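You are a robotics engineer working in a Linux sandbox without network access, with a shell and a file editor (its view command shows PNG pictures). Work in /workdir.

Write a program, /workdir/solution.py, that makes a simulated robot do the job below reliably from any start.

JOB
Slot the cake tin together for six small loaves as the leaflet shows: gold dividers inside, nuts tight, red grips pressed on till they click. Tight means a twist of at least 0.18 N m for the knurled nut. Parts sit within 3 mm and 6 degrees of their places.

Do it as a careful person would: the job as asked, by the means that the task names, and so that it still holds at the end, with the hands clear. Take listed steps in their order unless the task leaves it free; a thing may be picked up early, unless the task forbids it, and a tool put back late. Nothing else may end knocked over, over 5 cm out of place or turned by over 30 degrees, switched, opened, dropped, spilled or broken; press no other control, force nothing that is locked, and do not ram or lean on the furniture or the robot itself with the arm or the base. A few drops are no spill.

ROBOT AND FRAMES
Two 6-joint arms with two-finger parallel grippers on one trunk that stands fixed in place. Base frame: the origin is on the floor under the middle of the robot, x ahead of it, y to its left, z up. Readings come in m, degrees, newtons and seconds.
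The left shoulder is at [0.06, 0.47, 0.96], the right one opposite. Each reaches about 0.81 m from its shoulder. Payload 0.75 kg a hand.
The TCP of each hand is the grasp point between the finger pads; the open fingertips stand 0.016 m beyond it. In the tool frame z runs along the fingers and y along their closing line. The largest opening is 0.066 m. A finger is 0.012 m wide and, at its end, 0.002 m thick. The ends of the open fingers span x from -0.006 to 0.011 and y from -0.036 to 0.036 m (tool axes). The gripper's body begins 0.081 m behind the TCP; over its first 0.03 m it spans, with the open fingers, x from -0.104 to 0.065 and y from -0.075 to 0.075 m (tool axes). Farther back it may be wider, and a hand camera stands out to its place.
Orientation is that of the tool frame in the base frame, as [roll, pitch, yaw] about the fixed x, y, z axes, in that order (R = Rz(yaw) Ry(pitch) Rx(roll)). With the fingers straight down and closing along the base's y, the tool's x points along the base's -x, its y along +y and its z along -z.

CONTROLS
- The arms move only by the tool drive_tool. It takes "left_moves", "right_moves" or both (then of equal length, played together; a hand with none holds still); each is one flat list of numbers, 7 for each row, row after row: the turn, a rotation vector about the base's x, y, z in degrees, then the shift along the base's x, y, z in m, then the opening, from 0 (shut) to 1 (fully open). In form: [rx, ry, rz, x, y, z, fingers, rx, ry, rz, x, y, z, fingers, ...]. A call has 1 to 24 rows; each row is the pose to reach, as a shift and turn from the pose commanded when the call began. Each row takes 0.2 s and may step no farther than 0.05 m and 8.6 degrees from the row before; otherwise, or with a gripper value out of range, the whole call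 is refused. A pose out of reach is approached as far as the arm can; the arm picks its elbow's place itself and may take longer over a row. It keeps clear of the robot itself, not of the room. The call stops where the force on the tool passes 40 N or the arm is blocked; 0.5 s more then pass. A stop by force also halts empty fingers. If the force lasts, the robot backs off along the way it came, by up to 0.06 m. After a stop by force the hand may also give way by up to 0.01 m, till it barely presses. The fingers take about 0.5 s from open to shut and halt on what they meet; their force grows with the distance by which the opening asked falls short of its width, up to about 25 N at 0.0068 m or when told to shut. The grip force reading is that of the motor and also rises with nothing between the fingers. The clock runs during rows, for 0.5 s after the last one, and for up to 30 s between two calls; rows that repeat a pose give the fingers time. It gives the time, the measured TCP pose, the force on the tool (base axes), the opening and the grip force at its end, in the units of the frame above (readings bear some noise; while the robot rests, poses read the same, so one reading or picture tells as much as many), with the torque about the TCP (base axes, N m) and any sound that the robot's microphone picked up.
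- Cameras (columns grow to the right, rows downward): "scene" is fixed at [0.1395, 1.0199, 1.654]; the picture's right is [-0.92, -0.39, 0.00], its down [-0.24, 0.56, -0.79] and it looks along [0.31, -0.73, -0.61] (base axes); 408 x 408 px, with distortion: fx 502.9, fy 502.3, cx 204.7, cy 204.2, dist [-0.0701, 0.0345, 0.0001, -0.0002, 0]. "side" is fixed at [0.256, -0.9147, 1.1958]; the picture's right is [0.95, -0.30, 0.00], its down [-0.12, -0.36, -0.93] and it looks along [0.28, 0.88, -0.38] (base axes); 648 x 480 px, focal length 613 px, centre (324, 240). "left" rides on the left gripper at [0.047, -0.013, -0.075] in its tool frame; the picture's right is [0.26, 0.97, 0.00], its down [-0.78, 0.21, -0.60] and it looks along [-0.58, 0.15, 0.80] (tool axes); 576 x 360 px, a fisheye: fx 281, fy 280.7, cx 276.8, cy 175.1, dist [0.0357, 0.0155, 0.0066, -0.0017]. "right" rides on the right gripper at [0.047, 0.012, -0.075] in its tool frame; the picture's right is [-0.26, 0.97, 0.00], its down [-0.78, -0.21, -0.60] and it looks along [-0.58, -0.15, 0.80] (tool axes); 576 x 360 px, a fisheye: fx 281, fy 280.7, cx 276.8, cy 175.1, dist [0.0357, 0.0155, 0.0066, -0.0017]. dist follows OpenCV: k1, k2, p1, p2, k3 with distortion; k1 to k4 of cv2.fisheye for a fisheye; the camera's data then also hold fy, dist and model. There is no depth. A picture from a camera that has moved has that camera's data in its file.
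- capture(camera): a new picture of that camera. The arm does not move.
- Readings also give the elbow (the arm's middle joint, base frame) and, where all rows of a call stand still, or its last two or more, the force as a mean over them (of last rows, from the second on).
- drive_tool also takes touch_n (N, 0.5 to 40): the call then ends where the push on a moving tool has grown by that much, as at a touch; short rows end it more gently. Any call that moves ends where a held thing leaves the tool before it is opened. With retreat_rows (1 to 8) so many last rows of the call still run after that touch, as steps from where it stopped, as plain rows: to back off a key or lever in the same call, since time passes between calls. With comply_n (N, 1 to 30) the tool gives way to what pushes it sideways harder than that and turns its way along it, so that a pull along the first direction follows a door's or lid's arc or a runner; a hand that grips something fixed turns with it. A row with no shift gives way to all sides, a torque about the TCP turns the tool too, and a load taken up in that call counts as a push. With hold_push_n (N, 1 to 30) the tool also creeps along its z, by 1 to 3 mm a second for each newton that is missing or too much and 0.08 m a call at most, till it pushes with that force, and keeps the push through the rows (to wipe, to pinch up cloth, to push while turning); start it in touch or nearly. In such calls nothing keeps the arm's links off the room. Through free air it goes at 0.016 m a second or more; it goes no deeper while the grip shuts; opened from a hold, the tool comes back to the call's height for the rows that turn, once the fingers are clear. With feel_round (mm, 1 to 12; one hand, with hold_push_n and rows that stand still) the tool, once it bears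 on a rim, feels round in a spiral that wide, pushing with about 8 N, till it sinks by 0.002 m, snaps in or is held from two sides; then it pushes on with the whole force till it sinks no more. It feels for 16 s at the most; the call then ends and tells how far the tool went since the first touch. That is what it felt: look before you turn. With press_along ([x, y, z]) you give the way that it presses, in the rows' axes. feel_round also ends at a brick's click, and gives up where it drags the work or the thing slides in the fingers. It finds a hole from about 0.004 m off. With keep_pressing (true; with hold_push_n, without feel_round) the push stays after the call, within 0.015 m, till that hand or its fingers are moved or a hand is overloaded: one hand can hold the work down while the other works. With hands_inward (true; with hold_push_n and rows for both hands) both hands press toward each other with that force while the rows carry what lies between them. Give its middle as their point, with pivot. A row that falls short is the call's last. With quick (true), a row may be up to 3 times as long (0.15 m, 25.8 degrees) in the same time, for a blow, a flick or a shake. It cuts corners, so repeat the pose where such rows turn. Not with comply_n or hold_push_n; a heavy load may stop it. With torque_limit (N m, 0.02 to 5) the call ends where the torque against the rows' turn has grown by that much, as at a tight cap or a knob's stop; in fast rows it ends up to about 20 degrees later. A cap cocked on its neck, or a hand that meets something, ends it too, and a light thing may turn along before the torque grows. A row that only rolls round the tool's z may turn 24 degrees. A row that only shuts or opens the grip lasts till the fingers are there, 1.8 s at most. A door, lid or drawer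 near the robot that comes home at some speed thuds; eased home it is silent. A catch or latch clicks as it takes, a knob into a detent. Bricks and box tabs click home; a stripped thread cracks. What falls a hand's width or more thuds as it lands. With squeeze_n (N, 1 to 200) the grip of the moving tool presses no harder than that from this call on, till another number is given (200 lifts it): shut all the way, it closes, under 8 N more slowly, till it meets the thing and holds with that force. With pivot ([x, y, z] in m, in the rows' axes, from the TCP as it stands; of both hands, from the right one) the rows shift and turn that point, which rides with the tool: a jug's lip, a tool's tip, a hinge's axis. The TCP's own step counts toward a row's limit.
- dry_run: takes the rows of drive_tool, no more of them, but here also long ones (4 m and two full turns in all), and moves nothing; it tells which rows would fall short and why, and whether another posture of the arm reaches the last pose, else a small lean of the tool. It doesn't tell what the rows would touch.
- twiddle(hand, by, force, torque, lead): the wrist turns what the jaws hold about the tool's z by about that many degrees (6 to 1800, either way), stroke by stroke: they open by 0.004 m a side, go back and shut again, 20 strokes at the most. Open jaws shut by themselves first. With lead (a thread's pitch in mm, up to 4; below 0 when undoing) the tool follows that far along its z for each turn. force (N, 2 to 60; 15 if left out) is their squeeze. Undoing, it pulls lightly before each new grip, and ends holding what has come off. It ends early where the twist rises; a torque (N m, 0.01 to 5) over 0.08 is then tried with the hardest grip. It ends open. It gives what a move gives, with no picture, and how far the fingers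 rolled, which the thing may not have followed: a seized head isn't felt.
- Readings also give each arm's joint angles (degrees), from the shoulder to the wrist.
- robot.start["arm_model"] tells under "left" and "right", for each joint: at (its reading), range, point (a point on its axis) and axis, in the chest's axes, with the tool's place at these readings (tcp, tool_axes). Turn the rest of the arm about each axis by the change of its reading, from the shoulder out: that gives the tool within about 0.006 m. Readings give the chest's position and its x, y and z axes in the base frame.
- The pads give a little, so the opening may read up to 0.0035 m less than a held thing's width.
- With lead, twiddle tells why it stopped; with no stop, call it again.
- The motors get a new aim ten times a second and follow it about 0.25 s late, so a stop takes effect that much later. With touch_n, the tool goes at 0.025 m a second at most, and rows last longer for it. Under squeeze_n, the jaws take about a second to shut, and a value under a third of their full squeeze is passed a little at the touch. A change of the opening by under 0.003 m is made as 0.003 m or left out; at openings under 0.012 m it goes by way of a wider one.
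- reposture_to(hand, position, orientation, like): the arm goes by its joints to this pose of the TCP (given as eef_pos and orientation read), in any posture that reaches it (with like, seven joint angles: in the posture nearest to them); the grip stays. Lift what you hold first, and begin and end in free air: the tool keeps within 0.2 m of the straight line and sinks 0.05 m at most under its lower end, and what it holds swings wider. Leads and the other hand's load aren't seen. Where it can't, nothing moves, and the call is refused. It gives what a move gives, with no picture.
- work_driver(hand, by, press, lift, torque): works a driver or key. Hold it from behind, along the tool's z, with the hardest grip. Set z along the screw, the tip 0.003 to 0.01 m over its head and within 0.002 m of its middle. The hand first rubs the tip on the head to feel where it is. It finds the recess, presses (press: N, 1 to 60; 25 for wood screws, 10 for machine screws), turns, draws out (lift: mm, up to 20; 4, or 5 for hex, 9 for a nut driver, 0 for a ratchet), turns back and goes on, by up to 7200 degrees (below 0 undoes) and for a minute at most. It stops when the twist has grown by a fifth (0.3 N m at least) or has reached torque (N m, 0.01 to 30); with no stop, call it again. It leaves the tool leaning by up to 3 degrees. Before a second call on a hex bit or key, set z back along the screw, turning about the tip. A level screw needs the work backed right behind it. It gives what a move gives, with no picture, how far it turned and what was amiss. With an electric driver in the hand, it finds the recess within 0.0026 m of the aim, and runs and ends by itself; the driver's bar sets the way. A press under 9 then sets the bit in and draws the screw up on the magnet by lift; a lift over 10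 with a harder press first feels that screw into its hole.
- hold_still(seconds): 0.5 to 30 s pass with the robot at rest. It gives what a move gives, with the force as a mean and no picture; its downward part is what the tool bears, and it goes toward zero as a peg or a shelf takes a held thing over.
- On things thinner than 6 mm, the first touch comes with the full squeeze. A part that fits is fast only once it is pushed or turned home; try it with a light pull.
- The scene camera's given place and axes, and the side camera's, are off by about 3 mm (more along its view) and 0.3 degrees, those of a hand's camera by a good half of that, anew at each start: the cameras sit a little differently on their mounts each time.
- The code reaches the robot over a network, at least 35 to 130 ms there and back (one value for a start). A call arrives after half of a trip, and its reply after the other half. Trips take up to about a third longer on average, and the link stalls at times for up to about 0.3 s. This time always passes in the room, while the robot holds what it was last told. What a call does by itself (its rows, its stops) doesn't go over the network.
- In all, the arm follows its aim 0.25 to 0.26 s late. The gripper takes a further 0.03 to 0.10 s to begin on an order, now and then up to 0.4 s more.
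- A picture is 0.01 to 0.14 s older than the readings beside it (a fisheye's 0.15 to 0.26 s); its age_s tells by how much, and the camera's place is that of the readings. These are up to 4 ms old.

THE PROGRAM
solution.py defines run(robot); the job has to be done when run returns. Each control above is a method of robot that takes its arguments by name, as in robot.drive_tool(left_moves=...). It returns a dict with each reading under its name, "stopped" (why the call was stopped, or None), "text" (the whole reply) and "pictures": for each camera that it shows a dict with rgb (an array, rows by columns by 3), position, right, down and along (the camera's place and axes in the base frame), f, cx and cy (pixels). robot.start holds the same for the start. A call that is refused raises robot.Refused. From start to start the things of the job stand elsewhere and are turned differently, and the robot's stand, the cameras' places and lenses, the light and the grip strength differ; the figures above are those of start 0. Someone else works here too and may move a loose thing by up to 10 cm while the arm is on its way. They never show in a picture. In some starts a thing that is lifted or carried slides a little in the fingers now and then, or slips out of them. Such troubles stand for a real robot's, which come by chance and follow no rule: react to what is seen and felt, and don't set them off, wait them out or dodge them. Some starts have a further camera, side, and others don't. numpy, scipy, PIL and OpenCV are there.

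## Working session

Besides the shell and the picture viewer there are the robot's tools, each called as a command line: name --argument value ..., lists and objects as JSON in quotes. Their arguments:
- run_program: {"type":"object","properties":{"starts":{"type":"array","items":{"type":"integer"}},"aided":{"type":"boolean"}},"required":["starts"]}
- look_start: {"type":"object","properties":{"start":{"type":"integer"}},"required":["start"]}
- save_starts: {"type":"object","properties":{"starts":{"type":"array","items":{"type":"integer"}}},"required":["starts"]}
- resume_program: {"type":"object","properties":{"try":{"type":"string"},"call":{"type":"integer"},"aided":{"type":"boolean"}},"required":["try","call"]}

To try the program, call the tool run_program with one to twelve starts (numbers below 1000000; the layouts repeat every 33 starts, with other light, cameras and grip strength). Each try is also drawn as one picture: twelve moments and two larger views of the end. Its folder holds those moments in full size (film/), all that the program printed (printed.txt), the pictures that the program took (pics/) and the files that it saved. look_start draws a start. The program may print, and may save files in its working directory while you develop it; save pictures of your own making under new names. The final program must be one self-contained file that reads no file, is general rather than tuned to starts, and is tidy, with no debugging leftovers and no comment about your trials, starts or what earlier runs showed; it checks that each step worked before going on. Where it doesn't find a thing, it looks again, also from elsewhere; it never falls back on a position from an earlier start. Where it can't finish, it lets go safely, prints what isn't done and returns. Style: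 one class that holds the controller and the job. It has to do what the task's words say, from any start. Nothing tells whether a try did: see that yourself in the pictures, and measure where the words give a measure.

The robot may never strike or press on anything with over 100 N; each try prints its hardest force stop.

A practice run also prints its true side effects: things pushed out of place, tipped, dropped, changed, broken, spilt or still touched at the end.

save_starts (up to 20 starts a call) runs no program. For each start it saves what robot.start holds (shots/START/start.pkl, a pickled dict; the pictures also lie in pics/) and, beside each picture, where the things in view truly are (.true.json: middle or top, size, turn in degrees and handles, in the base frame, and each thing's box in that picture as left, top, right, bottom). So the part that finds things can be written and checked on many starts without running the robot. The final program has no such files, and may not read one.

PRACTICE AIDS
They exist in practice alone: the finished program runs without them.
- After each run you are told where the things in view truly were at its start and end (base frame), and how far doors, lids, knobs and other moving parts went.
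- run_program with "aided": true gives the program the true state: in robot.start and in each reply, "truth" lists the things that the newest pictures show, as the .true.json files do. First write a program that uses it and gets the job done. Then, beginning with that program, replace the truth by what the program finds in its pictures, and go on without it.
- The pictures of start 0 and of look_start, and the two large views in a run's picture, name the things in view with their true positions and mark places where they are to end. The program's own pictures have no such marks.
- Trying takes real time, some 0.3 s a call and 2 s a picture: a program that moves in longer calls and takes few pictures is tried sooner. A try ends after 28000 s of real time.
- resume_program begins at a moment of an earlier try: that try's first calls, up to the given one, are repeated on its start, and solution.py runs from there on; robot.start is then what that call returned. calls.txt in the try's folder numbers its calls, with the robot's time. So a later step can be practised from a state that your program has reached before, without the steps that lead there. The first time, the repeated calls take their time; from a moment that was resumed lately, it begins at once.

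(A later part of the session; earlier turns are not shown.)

```bash
cd /workdir; ls; wc -l runs/062_start43/log.txt
```

```text
an1.py
an2.py
an3.py
bak10
bak7
bak8
bak9
base0.py
bundle0.pkl
data.py
dev.py
devwrap.py
e1.py
e2.py
e3.py
e4.py
ed.py
exp.py
exp_fric.py
faults
final_061.py
fit_finger.py
kin.py
lg.sh
lp.py
m1.py
m2.py
mk.sh
mock.py
mont.py
o1.txt
o2.txt
p1_geo.py
p2_vis.py
p2_w_sweep.py
p3_parts.py
p3_q_loose.py
p3_r_hand.py
p3_s_arm.py
p4_a_core.py
p4_b_survey.py
p4_c_loose.py
p4_d_tin.py
p4_e_walls.py
p4_f_nuts.py
p4_g_grips.py
p4_h_job.py
p5_run.py
pc.py
pics
pk.py
plot.py
replay.py
runs
rv.py
s1.py
s2.py
s3.py
s4.py
s5.py
s6.py
s7.py
s8.py
shots
sim.py
simall.sh
solution.py
start0
t.py
t10.py
t11.py
t12.py
t13.py
t14.py
t15.py
t16.py
t17.py
t18.py
t19.py
t2.py
t20.py
t21.py
t22.py
t23.py
t3.py
t4.py
t5.py
t6.py
t7.py
t8.py
t9.py
truthutil.py
v
x1.py
x2.py
x3.py
x4.py
x5.py
xc.py
137 runs/062_start43/log.txt
```

```bash
cd /workdir; cat lg.sh; cat mk.sh; cat devwrap.py; cat s6.py
```

```text
#!/bin/bash
# lg.sh run [from-pattern]: condensed log
grep -v -E "checkpoint|^ *[0-9]+s #[0-9]+    " runs/$1/log.txt | sed -n "/${2:-offset}/,\$p" | sed -E 's/ RuntimeError.*\/([a-z_]+:[0-9]+\/[a-z_]+:[0-9]+)$/ \1/' | awk '/lower left/{printf "%s ", $5; next}{print}' | cut -c1-${3:-170}
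#!/bin/bash
# mk.sh script.py -> dev solution ; mk.sh -> final solution
cd /workdir
if [ -n "$1" ]; then cat p[1-4]_*.py devwrap.py $1 > solution.py; else cat p[1-5]_*.py > solution.py; fi
python -m pyflakes solution.py 2>/dev/null | head; python -c "import ast;ast.parse(open('/workdir/solution.py').read())"; wc -l solution.py


# ---- dev only
import pickle, glob, os
np.set_printoptions(precision=1, suppress=True, linewidth=200)
_print=print; _log=open('log.txt','w')
def print(*a): _print(*a,file=_log,flush=True)
def shout(*a): print(*a); _print(*a)
class Proxy:
    def __init__(self, robot): self.r=robot; self.start=robot.start; self.n=0; self.truth=robot.start.get('truth') or []; self.clock=robot.start.get('clock',0); self.last=None; self.log=[]; self.Refused=robot.Refused
    def __getattr__(self, name):
        def call(**k):
            r=getattr(self.r,name)(**k); self.n+=1; self.last=name
            if r.get('truth') and name=='capture': self.truth=r['truth']
            self.clock=r.get('clock',self.clock)
            if name!='capture': self.reply=r
            if r.get('stopped') and 'torque grew' not in r['stopped']: print('   [stop] %.0fs'%self.clock, r['stopped'][11:75])
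            if r.get('heard'): print('   [sound] %.0fs #%d'%(self.clock,self.n),r['heard'])
            return r
        return call
TRUE={'floor plate':('tin floor plate',),'small stand':('small wall stand',),'large stand':('large wall stand',),'wall':('side wall','end wall','middle divider','cross divider'),'nut':('knurled nut',),'grip':('tin grip',)}
class Dev(TinFitter):
    def err(self,node):
        F=world(node); c=apply(F,(0,0,{'wall':0.035,'floor plate':0.042,'small stand':0.014,'large stand':0.014}.get(node.name,0)))
        T=[t for t in self.robot.truth if t['name'] in TRUE[node.name]]
        if not T: return '?'
        t=min(T,key=lambda t:length(t['centre']-c)); per=np.pi/2 if node.name=='floor plate' else np.pi
        return '%s y%.1f t%d'%((c-t['centre'])/MM,wrap(yaw_of(F)-t['yaw']*DEG,per)/DEG,t['tilt'])
    def look(self,*arms):
        r=TinFitter.look(self,*arms)
        self.bad=(getattr(self,'bad',0)+1)*(r.total<0.5)
        if VERBOSE>1 or 0<self.bad<3: print('   look %d %s %.2f n%d strain %.1f'%(self.robot.n,''.join(a.side[0] for a in arms),r.total,r.count.sum(),r.strain),' '.join('%d'%(100*s) if c>8 else '-' for s,c in zip(r.share,r.count)))
        if KEEP: self.robot.log.append(dict(n=self.robot.n,views=[(v.shot,world(v.node),v.free>0.5,v.solids) for v in r.views],bodies=[(world(b),b.name,b.shape) for b in self.bodies],truth=self.robot.truth))
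        return r
    def calibrate(self,arm,view):
        b=arm.errors[:6]/DEG; TinFitter.calibrate(self,arm,view); self.say('calibrate',arm.side,b,arm.errors[:6]/DEG)
    def note(self,reply):
        r=TinFitter.note(self,reply)
        for k,v in reply.items():
            if 'out of reach' in k and k!='text': self.say('SHORT',k[0],str(v)[-90:],self.where(),self.left.hand.local[:3,3]/MM,self.right.hand.local[:3,3]/MM)
        for a in self.arms:
            q=np.array(reply[a.side+'_joint angles'])[[0,1,3,4,5,6]]*(np.array([-1,1,1,-1,1,-1]) if a.side=='left' else 1)
            bad=np.abs(q-a.joints/DEG).max()>5; far=np.abs(a.aim-a.joints).max()>12*DEG and not reply['stopped']
            if (bad or far) and getattr(self,'told',0)<25: self.told=getattr(self,'told',0)+1; self.say('POSTURE',a.side,'read',q,'model',a.joints/DEG,'aim',a.aim/DEG,reply['stopped'])
        return r
    def learn_lag(self,a):
        m=(self.aim_for(a,a.joints,a.slack)-a.aim)/DEG; b=a.bias/DEG; TinFitter.learn_lag(self,a)
        if not a.bias.any() and getattr(self,'told',0)<12: self.told=getattr(self,'told',0)+1; self.say('  lag',a.side,m,'bias',b,self.where())
    def where(self):
        import traceback; return '/'.join(f.name for f in traceback.extract_stack()[-9:-2] if f.name not in('send','drive','call','note','learn_lag'))
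    def say(self,*a): print('%4.0fs #%d'%(self.robot.clock,self.robot.n),*a)
    def press(self,arm,clicks):
        z=arm.hand.local[2,3]; n=self.robot.n; ok=TinFitter.press(self,arm,clicks); self.say(' press',ok,'steps',self.robot.n-n-1,'sank %.1f'%((z-arm.hand.local[2,3])/MM),'lean %.0f'%(angle_between(arm.hand.local[:3,2],-Z)/DEG)); return ok
    def lower(self,arm,goal,stage=12*MM):
        left=TinFitter.lower(self,arm,goal,stage)
        if VERBOSE and arm.held is not None and arm.held.name!='wall': self.say('  lower left %.1f'%(left/MM),(arm.hand.local-goal)[:2,3]/MM,'Fz',self.robot.reply[arm.side+'_ft_force'][2])
        return left
    def screw(self,nut,angle,fast=False,**k):
        z=nut.local[2,3]; r=TinFitter.screw(self,nut,angle,fast,**k); A=self.left
        self.tw=getattr(self,'tw',[])+['%.1f'%((z-NUT_SEAT)/MM) if fast else '%d:%d/%d%s'%(A.joints[5]/DEG,15.5/DEG*(A.aim-A.bias-A.joints)[5],100*r['left_wrist_torque'][2],'S'*bool(r['stopped']))]; return r
    def gap_to_stud(self,c):
        g=TinFitter.gap_to_stud(self,c); N=min((t for t in self.robot.truth if "nut" in t["name"]),key=lambda t:length(t["centre"]-self.left.hand.local[:3,3]),default=None); self.gp="gap %.1f up %.1f n%s"%(g[0]/MM,g[1]/MM,N and round(N["centre"][2]*1000)); return g
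    def start_nut(self,c):
        A=self.left; zs=[]; drive=self.drive; self.drive=lambda *a,**k:(zs.append(A.hand.local[2,3]),drive(*a,**k))[1]
        try: ok=TinFitter.start_nut(self,c)
        finally: del self.drive
        self.say('  started',ok,(np.array(zs+[A.hand.local[2,3]])-zs[0])[1:]/MM,self.gp); return ok
    def search_loose(self,near=None):
        n=self.robot.n; TinFitter.search_loose(self,near)
        if self.robot.n>n: self.say('  search',(self.robot.n-n)//2,'views','MISSING'*self.missing(),[p.name[0]+self.err(p).split('y')[0] for p in self.loose])
    def tighten(self,nut):
        t=TinFitter.tighten(self,nut); A=self.left
        if VERBOSE: self.say('  ',*self.tw,'| z %.1f twist %.2f'%((nut.local[2,3]-NUT_SEAT)/MM,t),'walk',(apply(A.hand.local,A.ahead*X)-A.axis)/MM,'gap %.1f'%(A.gap/MM))
        self.tw=[]; return t
    def see_held(self,arm,*w):
        TinFitter.see_held(self,arm,*w)
        if VERBOSE>1 or VERBOSE and arm.held.name=='grip': self.say(' held',self.err(arm.held),'| plate',self.err(self.plate),'| pad',(step_of(arm.pad.local)-np.r_[PAD,0,0,0])/spread(1,1))
    def lower_wall(self,arm,wall):
        n=self.robot.n; left=TinFitter.lower_wall(self,arm,wall); self.low='lowered left %.1f in %d calls'%(left/MM,self.robot.n-n); return left
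    def seat_error(self,wall):
        e=TinFitter.seat_error(self,wall); self.say(getattr(self,'low',''),'seat err %.1f'%(e/MM),step_of(inverse(wall.seat)@wall.local)/spread(1,1),'t'+self.err(wall).split('t')[-1],np.array([lean_of(w) for w in self.loose_walls()])/DEG); return e
    def walls_offset(self):
        o=TinFitter.walls_offset(self); self.say(' offset %.1f'%(o/MM),self.grid()); return o
    def persist(self,step):
        def logged():
            try: step()
            except Exception as e: self.tb(e); raise
        return TinFitter.persist(self,logged)
    def tb(self,e):
        import traceback; self.mishaps=getattr(self,'mishaps',[])+['%d:%s'%(self.robot.clock,str(e)[:34])]
        self.say('!!',type(e).__name__,'/'.join('%s:%d'%(f.name,f.lineno) for f in traceback.extract_tb(e.__traceback__)[1:]))
        if len(self.mishaps)>MOST: raise KeyboardInterrupt
    def recover(self):
        try: TinFitter.recover(self)
        except Exception as e: self.tb(e); raise
        self.say('recovered',self.err(self.plate)); self.checkpoint(self.index)
    def shows(self,part):
        ok=TinFitter.shows(self,part); self.say(' shows',part.name,ok,self.err(part)); return ok
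    def carry(self,arm,goal):
        self.carried=1; TinFitter.carry(self,arm,goal)
    def fly(self,goals,height=CLEAR_HEIGHT):
        if getattr(self,'carried',0) and VERBOSE>1: self.say(' carry at %.3f'%height)
        self.carried=0; TinFitter.fly(self,goals,height)
    def fit_grip_on(self,c):
        TinFitter.fit_grip_on(self,c); self.say('grip',self.grid()); self.checkpoint(self.index)
    def verdict(self):
        T={}
        for cam in ['scene','left','right']: self.robot.capture(camera=cam); T.update({(t['name'],*np.round(t['centre'],3)):t for t in self.robot.truth})
        T=list(T.values()); P=[t for t in T if 'plate' in t['name']][0]; out=[]
        W=[(0,r,-0.0032) for r in LONG_ROWS]+[(r,0,-0.0032) for r in CROSS_ROWS]
        for name,seats in (('wall',W),('nut',[c.seat[:3,3]-0.042*Z for c in self.corners]),('grip',[c.seat[:3,3]-0.042*Z for c in self.sides])):
            L=(np.array([t['centre'] for t in T if t['name'] in TRUE[name]]+[[9,9,9]])-P['centre'])@self.plate.local[:3,:3]
            out.append(name+' '+' '.join('%.1f'%min(99,length(L-s).min()/MM) for s in np.array(seats)))
        out.append('tilt %d'%max(t['tilt'] for t in T if t['name'] in TRUE['wall']+TRUE['grip']))
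        out+=['%s %.0f'%(s.name[0],apart(s.local,s.home)[0]/MM) for s in (self.small,self.large)]
        return ' | '.join(out)
    def close_on(self,goals,width,squeeze=200):
        ok=TinFitter.close_on(self,goals,width,squeeze)
        if VERBOSE>1 or not ok: self.say(' close',ok,[(a.side[0],'%.1f'%(a.gap/MM),(a.hand.local-g)[:3,3]/MM) for a,g in goals])
        return ok
    def drag(self,arm,stand,shift,o):
        b=stand.local; g=arm.gap; TinFitter.drag(self,arm,stand,shift,o); self.say('slid',stand.name,shift/MM,'got',(stand.local-b)[:2,3]/MM,'%.1f'%(wrap(yaw_of(stand.local)-yaw_of(b))/DEG),self.err(stand),'gap %.1f'%(g/MM))
    def return_stand(self,arm,stand):
        TinFitter.return_stand(self,arm,stand); self.say('stand',(stand.local-stand.home)[:2,3]/MM,self.err(stand))
    def look_again(self,part,tool):
        n=self.robot.n; p=TinFitter.look_again(self,part,tool)
        if p is None or self.robot.n-n>3: self.say('  look_again',part.name,world(part)[:3,3]/MM,'lean %.0f'%(np.arcsin(-tool[2,0])/DEG),'calls',self.robot.n-n,p and self.err(p),'| old',self.err(part))
        return p
    def turn_tin(self,goal,*a):
        TinFitter.turn_tin(self,goal,*a); self.say('turned',goal[:2,3]/MM,'%.0f'%(yaw_of(goal)/DEG),'off',(self.plate.local-goal)[:2,3]/MM,'%.1f'%(wrap(yaw_of(self.plate.local)-yaw_of(goal))/DEG),self.err(self.plate),self.nut_angles())
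    def move_part(self,part):
        self.say('move',part.name,world(part)[:3,3]/MM,self.err(part)); ok=TinFitter.move_part(self,part); self.say(' moved',ok,[(world(p)[:3,3]/MM,self.err(p)) for p in self.loose[-1:]]); return ok
    def nut_angles(self):
        T=self.robot.truth; P=[t for t in T if 'plate' in t['name']]; out=[]
        for c in self.corners:
            N=[t for t in T if 'nut' in t['name'] and c.part and length(t['centre']-world(c.part)[:3,3])<0.015]
            out.append('%d@%d'%((N[0]['yaw']-P[0]['yaw'])%360,1000*N[0]['centre'][2]) if N and P else '-')
        return out
    def fit_nut_on(self,c):
        TinFitter.fit_nut_on(self,c); self.say('nut',c.done,self.nut_angles(),self.err(self.plate),self.grid()); self.checkpoint(self.index)
    def grid(self):
        T=self.robot.truth; P=[t for t in T if 'plate' in t['name']]; W=[t for t in T if t['name'] in TRUE['wall'] and length(t['centre']-self.plate.local[:3,3])<0.13]
        if not P or not W: return '?'
        L=(np.array([t['centre'] for t in W])-P[0]['centre'])@self.plate.local[:3,:3]; seats=np.array([(0,r,-0.0032) for r in LONG_ROWS]+[(r,0,-0.0032) for r in CROSS_ROWS])
        D=np.array([l-seats[length(seats-l).argmin()] for l in L])/MM
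        return 'grid %s max %.1f'%(D.mean(0),length(D).max())
    def checkpoint(self,index):
        if self.robot.last!='drive_tool': self.send({'left':[self.left.aim]},True)
        state={k:v for k,v in self.__dict__.items() if k!='robot'}
        pickle.dump((index,state,self.robot.n),open('ck_%.2f.pkl'%self.robot.clock,'wb'))
        print('== checkpoint %d call %d t=%.0f'%(index,self.robot.n,self.robot.clock))
def run(robot):
    proxy=Proxy(robot); index=0
    if robot.start.get('clock',0)<1: job=Dev(proxy)
    else:
        f=max(glob.glob('/workdir/runs/*/ck_%.2f.pkl'%robot.start['clock']),key=os.path.getmtime)
        index,state,proxy.n=pickle.load(open(f,'rb')); job=Dev.__new__(Dev); job.__dict__.update(state); job.robot=proxy; job.readings=robot.start; job.mishaps=[]
        job.leeway=getattr(job,"leeway",1.9*MM)
        for a in job.arms: a.unreached=getattr(a,"unreached",[])
        for n in job.bodies+job.loose: n.shape=next(k for k in (PLATE,LONG_WALL,CROSS_WALL,SMALL_STAND,LARGE_STAND,NUT,TAKEN_NUT,GRIP) if k.lines.shape==n.shape.lines.shape and k.boxes.shape==n.shape.boxes.shape)
    try: script(job,index)
    except BaseException as e:
        pickle.dump((index,{k:v for k,v in job.__dict__.items() if k!='robot'},proxy.n),open('ck_9999.pkl','wb'))
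        import traceback; shout('CRASH %.0fs'%proxy.clock,repr(e)[:150],'/'.join('%s:%d'%(f.name,f.lineno) for f in traceback.extract_tb(e.__traceback__)[1:]))
    finally:
        if KEEP: pickle.dump(proxy.log,open('log.pkl','wb'))
        print('end calls',proxy.n,'t',proxy.clock)
VERBOSE=True; KEEP=False; MOST=5
def script(j,index):
    j.take_weight(j.arms)
    for j.index,step in enumerate(j.steps()):
        if j.index>=index:
            if not j.persist(step): shout('NOT DONE',step.__name__); break
            j.checkpoint(j.index+1)
    j.persist(j.withdraw); shout('END',j.verdict(),getattr(j,'mishaps',''))
```

```bash
cd /workdir; cut -c1-230 runs/062_start43/log.txt
```

```text
== checkpoint 1 call 13 t=37
  46s #17   search 2 views  ['n[-0.9 -2.5  0.3] ', 'n[-1.  -2.7  0.1] ', 'n[-0.6 -2.3  0.3] ', 'n[-0.7 -2.2  0.1] ', 'g[-1.9 -2.8  1.4] ', 'g[-1.1 -2.2  0.1] ']
  46s #17 move nut [374.3 203.8 752.1] [-0.7 -2.2  0.1] y-52.9 t23
  68s #31   lower left 0.3 [-1.  -0.1] Fz 5.3
  72s #36  moved True [(array([412.9, 401.1, 754.8]), '[-1.1 -2.9 -0.2] y-42.0 t0')]
  92s #54 slid large stand [ -2. -36.  -0.] got [ -0.3 -40.7] 0.8 [-1.7 -4.5  0. ] y89.5 t0 gap 1.5
 139s #94 turned [395.1  15.6] 135 off [ 0.6 -2. ] -1.1 [-1.4 -3.3 -0. ] y-0.1 t0 ['-', '-', '-', '-']
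== checkpoint 2 call 95 t=144
 158s #107 slid small stand [-40.    0.1  -0. ] got [-37.6   1.8] 0.2 [-0.6 -2.9  0. ] y0.1 t0 gap 1.5
 203s #147 lowered left -0.1 in 19 calls seat err 1.7 [-1.7 -0.6 -0.3 -3.6  0.1  0.1] t4 [-3.6]
 249s #184 lowered left 1.0 in 22 calls seat err 0.7 [ 0.3 -0.2 -0.3  0.1  0.1  0.2] t0 [ 0.1 -4. ]
== checkpoint 3 call 185 t=251
 294s #220 lowered left 0.3 in 19 calls seat err 1.4 [ 0.2 -1.1 -0.3  0.2 -0.  -0. ] t0 [ 4.1  0.2 -3.6]
== checkpoint 4 call 221 t=300
 342s #262 lowered left 0.5 in 24 calls seat err 0.0 [-0.8 -0.7 -0.3 -0.2 -0.1 -0. ] t0 []
 392s #309 lowered left -0.1 in 28 calls seat err 0.0 [ 0.4  0.5 -0.7  0.1 -0.1  0.1] t0 []
== checkpoint 5 call 310 t=393
 435s #350 lowered left 0.2 in 25 calls seat err 0.0 [ 0.6  0.5 -0.5  0.1 -0.  -0.1] t0 []
 483s #392 lowered left -0.5 in 27 calls seat err 0.0 [-0.2 -0.1 -1.9  1.7  0.  -0.1] t0 []
 486s #396  offset 0.2 grid [0.9 0.1 0.2] max 1.4
== checkpoint 6 call 397 t=487
 528s #437   lower left 6.9 [ 0.4 -0. ] Fz 12.7
 540s #449   lower left 4.1 [-0.7 -0.9] Fz 9.0
 546s #454   started True [1.6 0.9] gap 0.9 up 1.7 n828
   [stop] 649s row 6 (left hand): the held thing left the tool; the commanded p
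   [stop] 666s row 6 (left hand): the held thing left the tool; the commanded p
 683s #539    6.2 5.4 4.6 4.3 3.4 3.4 2.8 1.5 -159:45/45 -157:54/47 | z 0.8 twist 0.44 walk [-0.3 -0.  -0. ] gap 24.0
 688s #545 nut True ['-', '-', '-', '318@821'] [-0.7 -3.8 -0. ] y-0.2 t0 grid [-0.1 -0.1  0.2] max 0.9
== checkpoint 6 call 546 t=689
 689s #548  offset -0.2 grid [-0.1 -0.1  0.2] max 0.9
 736s #572 turned [445.1  51.5] 3 off [ 8.4 -0.5] -2.2 [-1.5 -3.9 -0. ] y-0.5 t0 ['-', '-', '-', '318@821']
 781s #610   lower left 7.6 [ 1.7 -0.3] Fz 11.9
 790s #619   lower left 8.0 [ 1.4 -1.3] Fz 12.9
 802s #632   lower left 7.3 [ 0.3 -0.4] Fz 14.7
 815s #645   lower left 8.4 [ 1.3 -0.1] Fz 11.7
 827s #658   lower left 4.3 [-0.  -0.4] Fz 3.9
 834s #663   started True [-0.   0.1] gap 0.8 up 1.2 n827
   look 702 l 0.26 n313 strain 1.0 84 8 6 - - 3 13 4 - 10 - 20
 914s #705 calibrate left [-1.   0.1 -0.   3.5  1.6  4.7] [-1.   0.1 -0.   3.5  1.6  4.7]
 948s #712   lag left [-0.3 -3.7  7.9  0.2 -3.9 -0.1] bias [-0.  -0.5  0.7  0.2 -0.3 -0.3] tighten/regrip/close_on/close_on/<genexpr>/lower/lower
 951s #715   lag left [-0.1 -3.9  8.5  0.  -4.4  0.2] bias [0. 0. 0. 0. 0. 0.] tighten/regrip/close_on/close_on/go
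 953s #717   lag left [-0.1 -4.   6.1 -0.1 -3.2  0.2] bias [0. 0. 0. 0. 0. 0.] tighten/regrip/close_on/close_on/go
   [stop] 954s row 2 (left hand): the force on the tool passed its limit at 40 
 955s #719  close False [('l', '0.0', array([-0.2, -4.3, 13.6]))]
 964s #728   lag left [-0.2 -4.2  8.6  0.1 -4.  -0.2] bias [-0.1 -1.   1.3  0.1 -0.4  0.1] tighten/regrip/close_on/close_on/<genexpr>/lower/lower
 966s #729  close False [('l', '42.9', array([ 2. ,  1.6, 18.6]))]
 978s #742   lag left [-0.  -4.   7.6  0.2 -3.7 -0. ] bias [ 0.1 -0.9  0.5  0.1 -0.2  0. ] tighten/regrip/close_on/close_on/<genexpr>/lower/lower
 979s #743  close False [('l', '42.9', array([ 2.2, -0.2, 22. ]))]
 982s #745 !! RuntimeError nuts:2723/fit_nut_on:2893/fit_nut_on:2488/screw_down:2468/tighten:2825/tighten:2449/regrip:2436
Trouble: can't get hold of a nut on its stud
 998s #755  shows nut True [-2.8 -3.2  2.2] y-43.8 t0
 998s #755 recovered [-1.8 -3.9  0. ] y0.2 t0
== checkpoint 6 call 756 t=1000
1000s #758  offset -1.4 grid [-1.5 -0.4  0.2] max 3.2
1035s #788   lower left 7.1 [ 0.9 -0.3] Fz 11.7
1044s #797   lower left 6.8 [-0.1 -0.3] Fz 10.9
1056s #810   lower left 6.9 [ 1.3 -0.2] Fz 8.3
1068s #823   lower left 7.7 [-0.1  0.2] Fz 8.1
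1080s #836   lower left 7.0 [ 1.6 -1.8] Fz 12.4
1089s #844   lower left 7.0 [0.4 0.3] Fz 11.1
1097s #852   lower left 7.1 [ 0.4 -0.2] Fz 15.8
1106s #861   lower left 7.0 [ 0.7 -1.9] Fz 16.4
1119s #875   lower left 3.4 [ 0.6 -0.7] Fz 11.4
1126s #880   started True [2.  1.4] gap 3.0 up 0.5 n827
1208s #919    6.4 5.6 4.7 3.8 2.9 5.0 4.1 3.3 2.5 -156:2/2 -72:-4/1 11:0/5 95:2/12 101:2/8 162:0/2 | z 0.8 twist 0.05 walk [-1.4  1.8 -0.4] gap 24.0
1233s #931    -156:4/0 -72:1/6 11:7/7 95:7/4 161:18/9 | z 0.0 twist 0.04 walk [-2.6  0.4 -0.5] gap 24.0
1249s #945    -156:-5/-3 -152:3/-12S -147:26/23 -144:24/24 -142:32/33 -140:34/38 | z 0.4 twist 0.32 walk [ 0.7 -0.3 -0.1] gap 24.3
1253s #951 nut True ['225@822', '255@821', '-', '321@821'] [-2.1 -3.1  0. ] y0.5 t0 grid [-2.3  0.5  0.2] max 4.9
== checkpoint 6 call 952 t=1255
1288s #973 turned [445.1  53.9] 4 off [-3.7  1.6] 2.4 [-1.6 -3.4  0. ] y-0.1 t0 ['212@822', '255@821', '-', '320@821']
   [stop] 1324s row 17 (left hand): the held thing left the tool; the commanded 
1344s #1019    1.9 -157:17/18 -153:23/20 -150:32/27 -147:30/30 | z 1.7 twist 0.26 walk [-0.2 -0.2  0.1] gap 24.0
1348s #1025 nut True ['353@821', '255@821', '-', '321@821'] [-1.3 -3.3  0. ] y0.6 t0 grid [-1.9 -0.   0.2] max 4.2
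== checkpoint 6 call 1026 t=1350
1396s #1050 turned [445.1  54.6] -92 off [7.4 5.8] 3.6 [-1.5 -2.6 -0. ] y0.2 t0 ['352@821', '255@821', '-', '318@821']
1444s #1091   lower left 7.8 [-0.5  0.2] Fz 9.7
1453s #1100   lower left 7.8 [ 1.1 -1. ] Fz 14.2
1465s #1113   lower left 8.0 [ 1.4 -0.3] Fz 14.3
1478s #1127   lower left 3.6 [0.5 0.2] Fz 18.6
1485s #1132   started True [0.2 0.3] gap 0.6 up -0.5 n827
1565s #1169    5.5 4.4 3.5 2.6 -157:8/4 -73:10/7 11:4/5 95:2/2 162:9/4 | z 0.9 twist 0.03 walk [ 0.1  1.5 -0.4] gap 24.0
1584s #1180    -156:-1/1 -73:12/11 -66:9/6 17:2/0 | z 0.4 twist 0.03 walk [-0.7  5.   0.3] gap 24.0
1604s #1193    -156:2/2 -72:0/2 -11:3/-20S -6:31/30 -4:32/34 | z 0.0 twist 0.29 walk [-0.1  2.2  0.3] gap 24.0
1607s #1199 nut True ['353@821', '255@821', '68@821', '319@821'] [-1.3 -2.6 -0. ] y0.6 t0 grid [-1.6  0.   0.2] max 3.0
== checkpoint 6 call 1200 t=1610
== checkpoint 7 call 1200 t=1610
1610s #1200 move grip [348.8 314.7 756.1] [-2.2 -0.3  0.1] y-0.8 t90
1642s #1217   lower left 0.4 [-1.8 -2.3] Fz 1.6
1647s #1222  moved True [(array([448.2, 268.6, 759.2]), '[-1.8 -3.4  0.2] y-0.3 t0')]
1678s #1239  held [-1.5 -2.9 -0.9] y0.3 t1 | plate [-0.9 -3.7 -0. ] y0.8 t0 | pad [-0.3 -0.4  1.6 -0.2 -1.  -0.2]
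1681s #1243  held [-2.2 -2.4 -1. ] y-0.0 t1 | plate [-1.  -3.7 -0. ] y0.8 t0 | pad [-0.1 -0.4  1.4 -0.  -0.8 -0.6]
1688s #1250   lower left 0.4 [ 0.2 -0.6] Fz 7.5
   [sound] 1690s #1252 snap
1691s #1253  press True steps 2 sank 0.8 lean 1
1694s #1257 grip grid [-1.9  0.3  0.2] max 3.8
== checkpoint 7 call 1258 t=1695
1695s #1258 move grip [384.1 491.2 749.4] [ -4.9 -13.8   1.4] y12.4 t90
1721s #1271   lower left -0.4 [-0.4  0.1] Fz 7.6
1727s #1276  moved True [(array([447.2, 240.6, 759. ]), '[-1.8 -3.4 -0. ] y-0.0 t0')]
1754s #1291  held [-2.1 -4.9  0. ] y-0.7 t3 | plate [-1.  -3.6 -0. ] y0.7 t0 | pad [-1.8 -0.6  1.9 -0.1  1.1  0.4]
1759s #1297  held [-2.7 -1.7  0.9] y0.0 t2 | plate [-1.  -3.6 -0. ] y0.7 t0 | pad [ 0.2 -0.7  0.5 -0.3  4.5  0. ]
1769s #1308   lower left 1.2 [-0.3 -1.6] Fz 9.6
1782s #1321  press False steps 12 sank 0.4 lean 30
1804s #1345  press False steps 12 sank -0.4 lean 33
   [stop] 1824s row 2 (left hand): the force on the tool passed its limit at 40 
1825s #1368  press False steps 14 sank -7.0 lean 32
1826s #1369 !! RuntimeError grips:2727/fit_grip_on:2858/fit_grip_on:2591
Trouble: a grip doesn't click
1838s #1378  shows grip True [-1.6 -3.2  0. ] y1.5 t0
1838s #1378 recovered [-0.7 -2.7 -0. ] y0.9 t0
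== checkpoint 7 call 1379 t=1839
1861s #1399  press False steps 12 sank -2.9 lean 33
   [stop] 1880s row 2 (left hand): the force on the tool passed its limit at 40 
1881s #1421  press False steps 13 sank -0.2 lean 39
1882s #1422 !! RuntimeError grips:2727/fit_grip_on:2858/fit_grip_on:2591
Trouble: a grip doesn't click
1893s #1431  shows grip True [ 0.4 -4.6 -0.2] y1.5 t1
1893s #1431 recovered [-1.8 -2.4 -0. ] y-0.0 t0
== checkpoint 7 call 1432 t=1895
1916s #1451  press False steps 11 sank -0.4 lean 34
1936s #1472  press False steps 12 sank 0.2 lean 35
1937s #1473 !! RuntimeError grips:2727/fit_grip_on:2858/fit_grip_on:2591
Trouble: a grip doesn't click
1948s #1482  shows grip True [ 0.  -3.7 -0.2] y1.5 t1
1948s #1482 recovered [-2.1 -1.8 -0. ] y0.0 t0
== checkpoint 7 call 1483 t=1949
   [stop] 1971s row 2 (left hand): the force on the tool passed its limit at 40 
   [sound] 1971s #1503 snap
1973s #1505  press True steps 14 sank -0.4 lean 34
1974s #1506 grip grid [-2.  -0.4  0.2] max 3.3
== checkpoint 7 call 1506 t=1974
== checkpoint 8 call 1506 t=1974
1980s #1509 stand [-38.2  15.3] [-3.1 -2.   0. ] y0.2 t0
1985s #1512 stand [ -0.7 -40.9] [-1.1 -4.1  0. ] y89.7 t0
== checkpoint 9 call 1513 t=1987
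END wall 0.7 2.0 4.4 3.1 2.1 2.1 3.1 | nut 0.9 1.2 2.0 1.8 | grip 1.1 4.5 | tilt 1 | s 41 | l 41 ["981:can't get hold of a nut on its stu", "1826:a grip doesn't click", "1882:a grip doesn't click", "1936:a grip doesn't click"]
end calls 1517 t 1988.9
```

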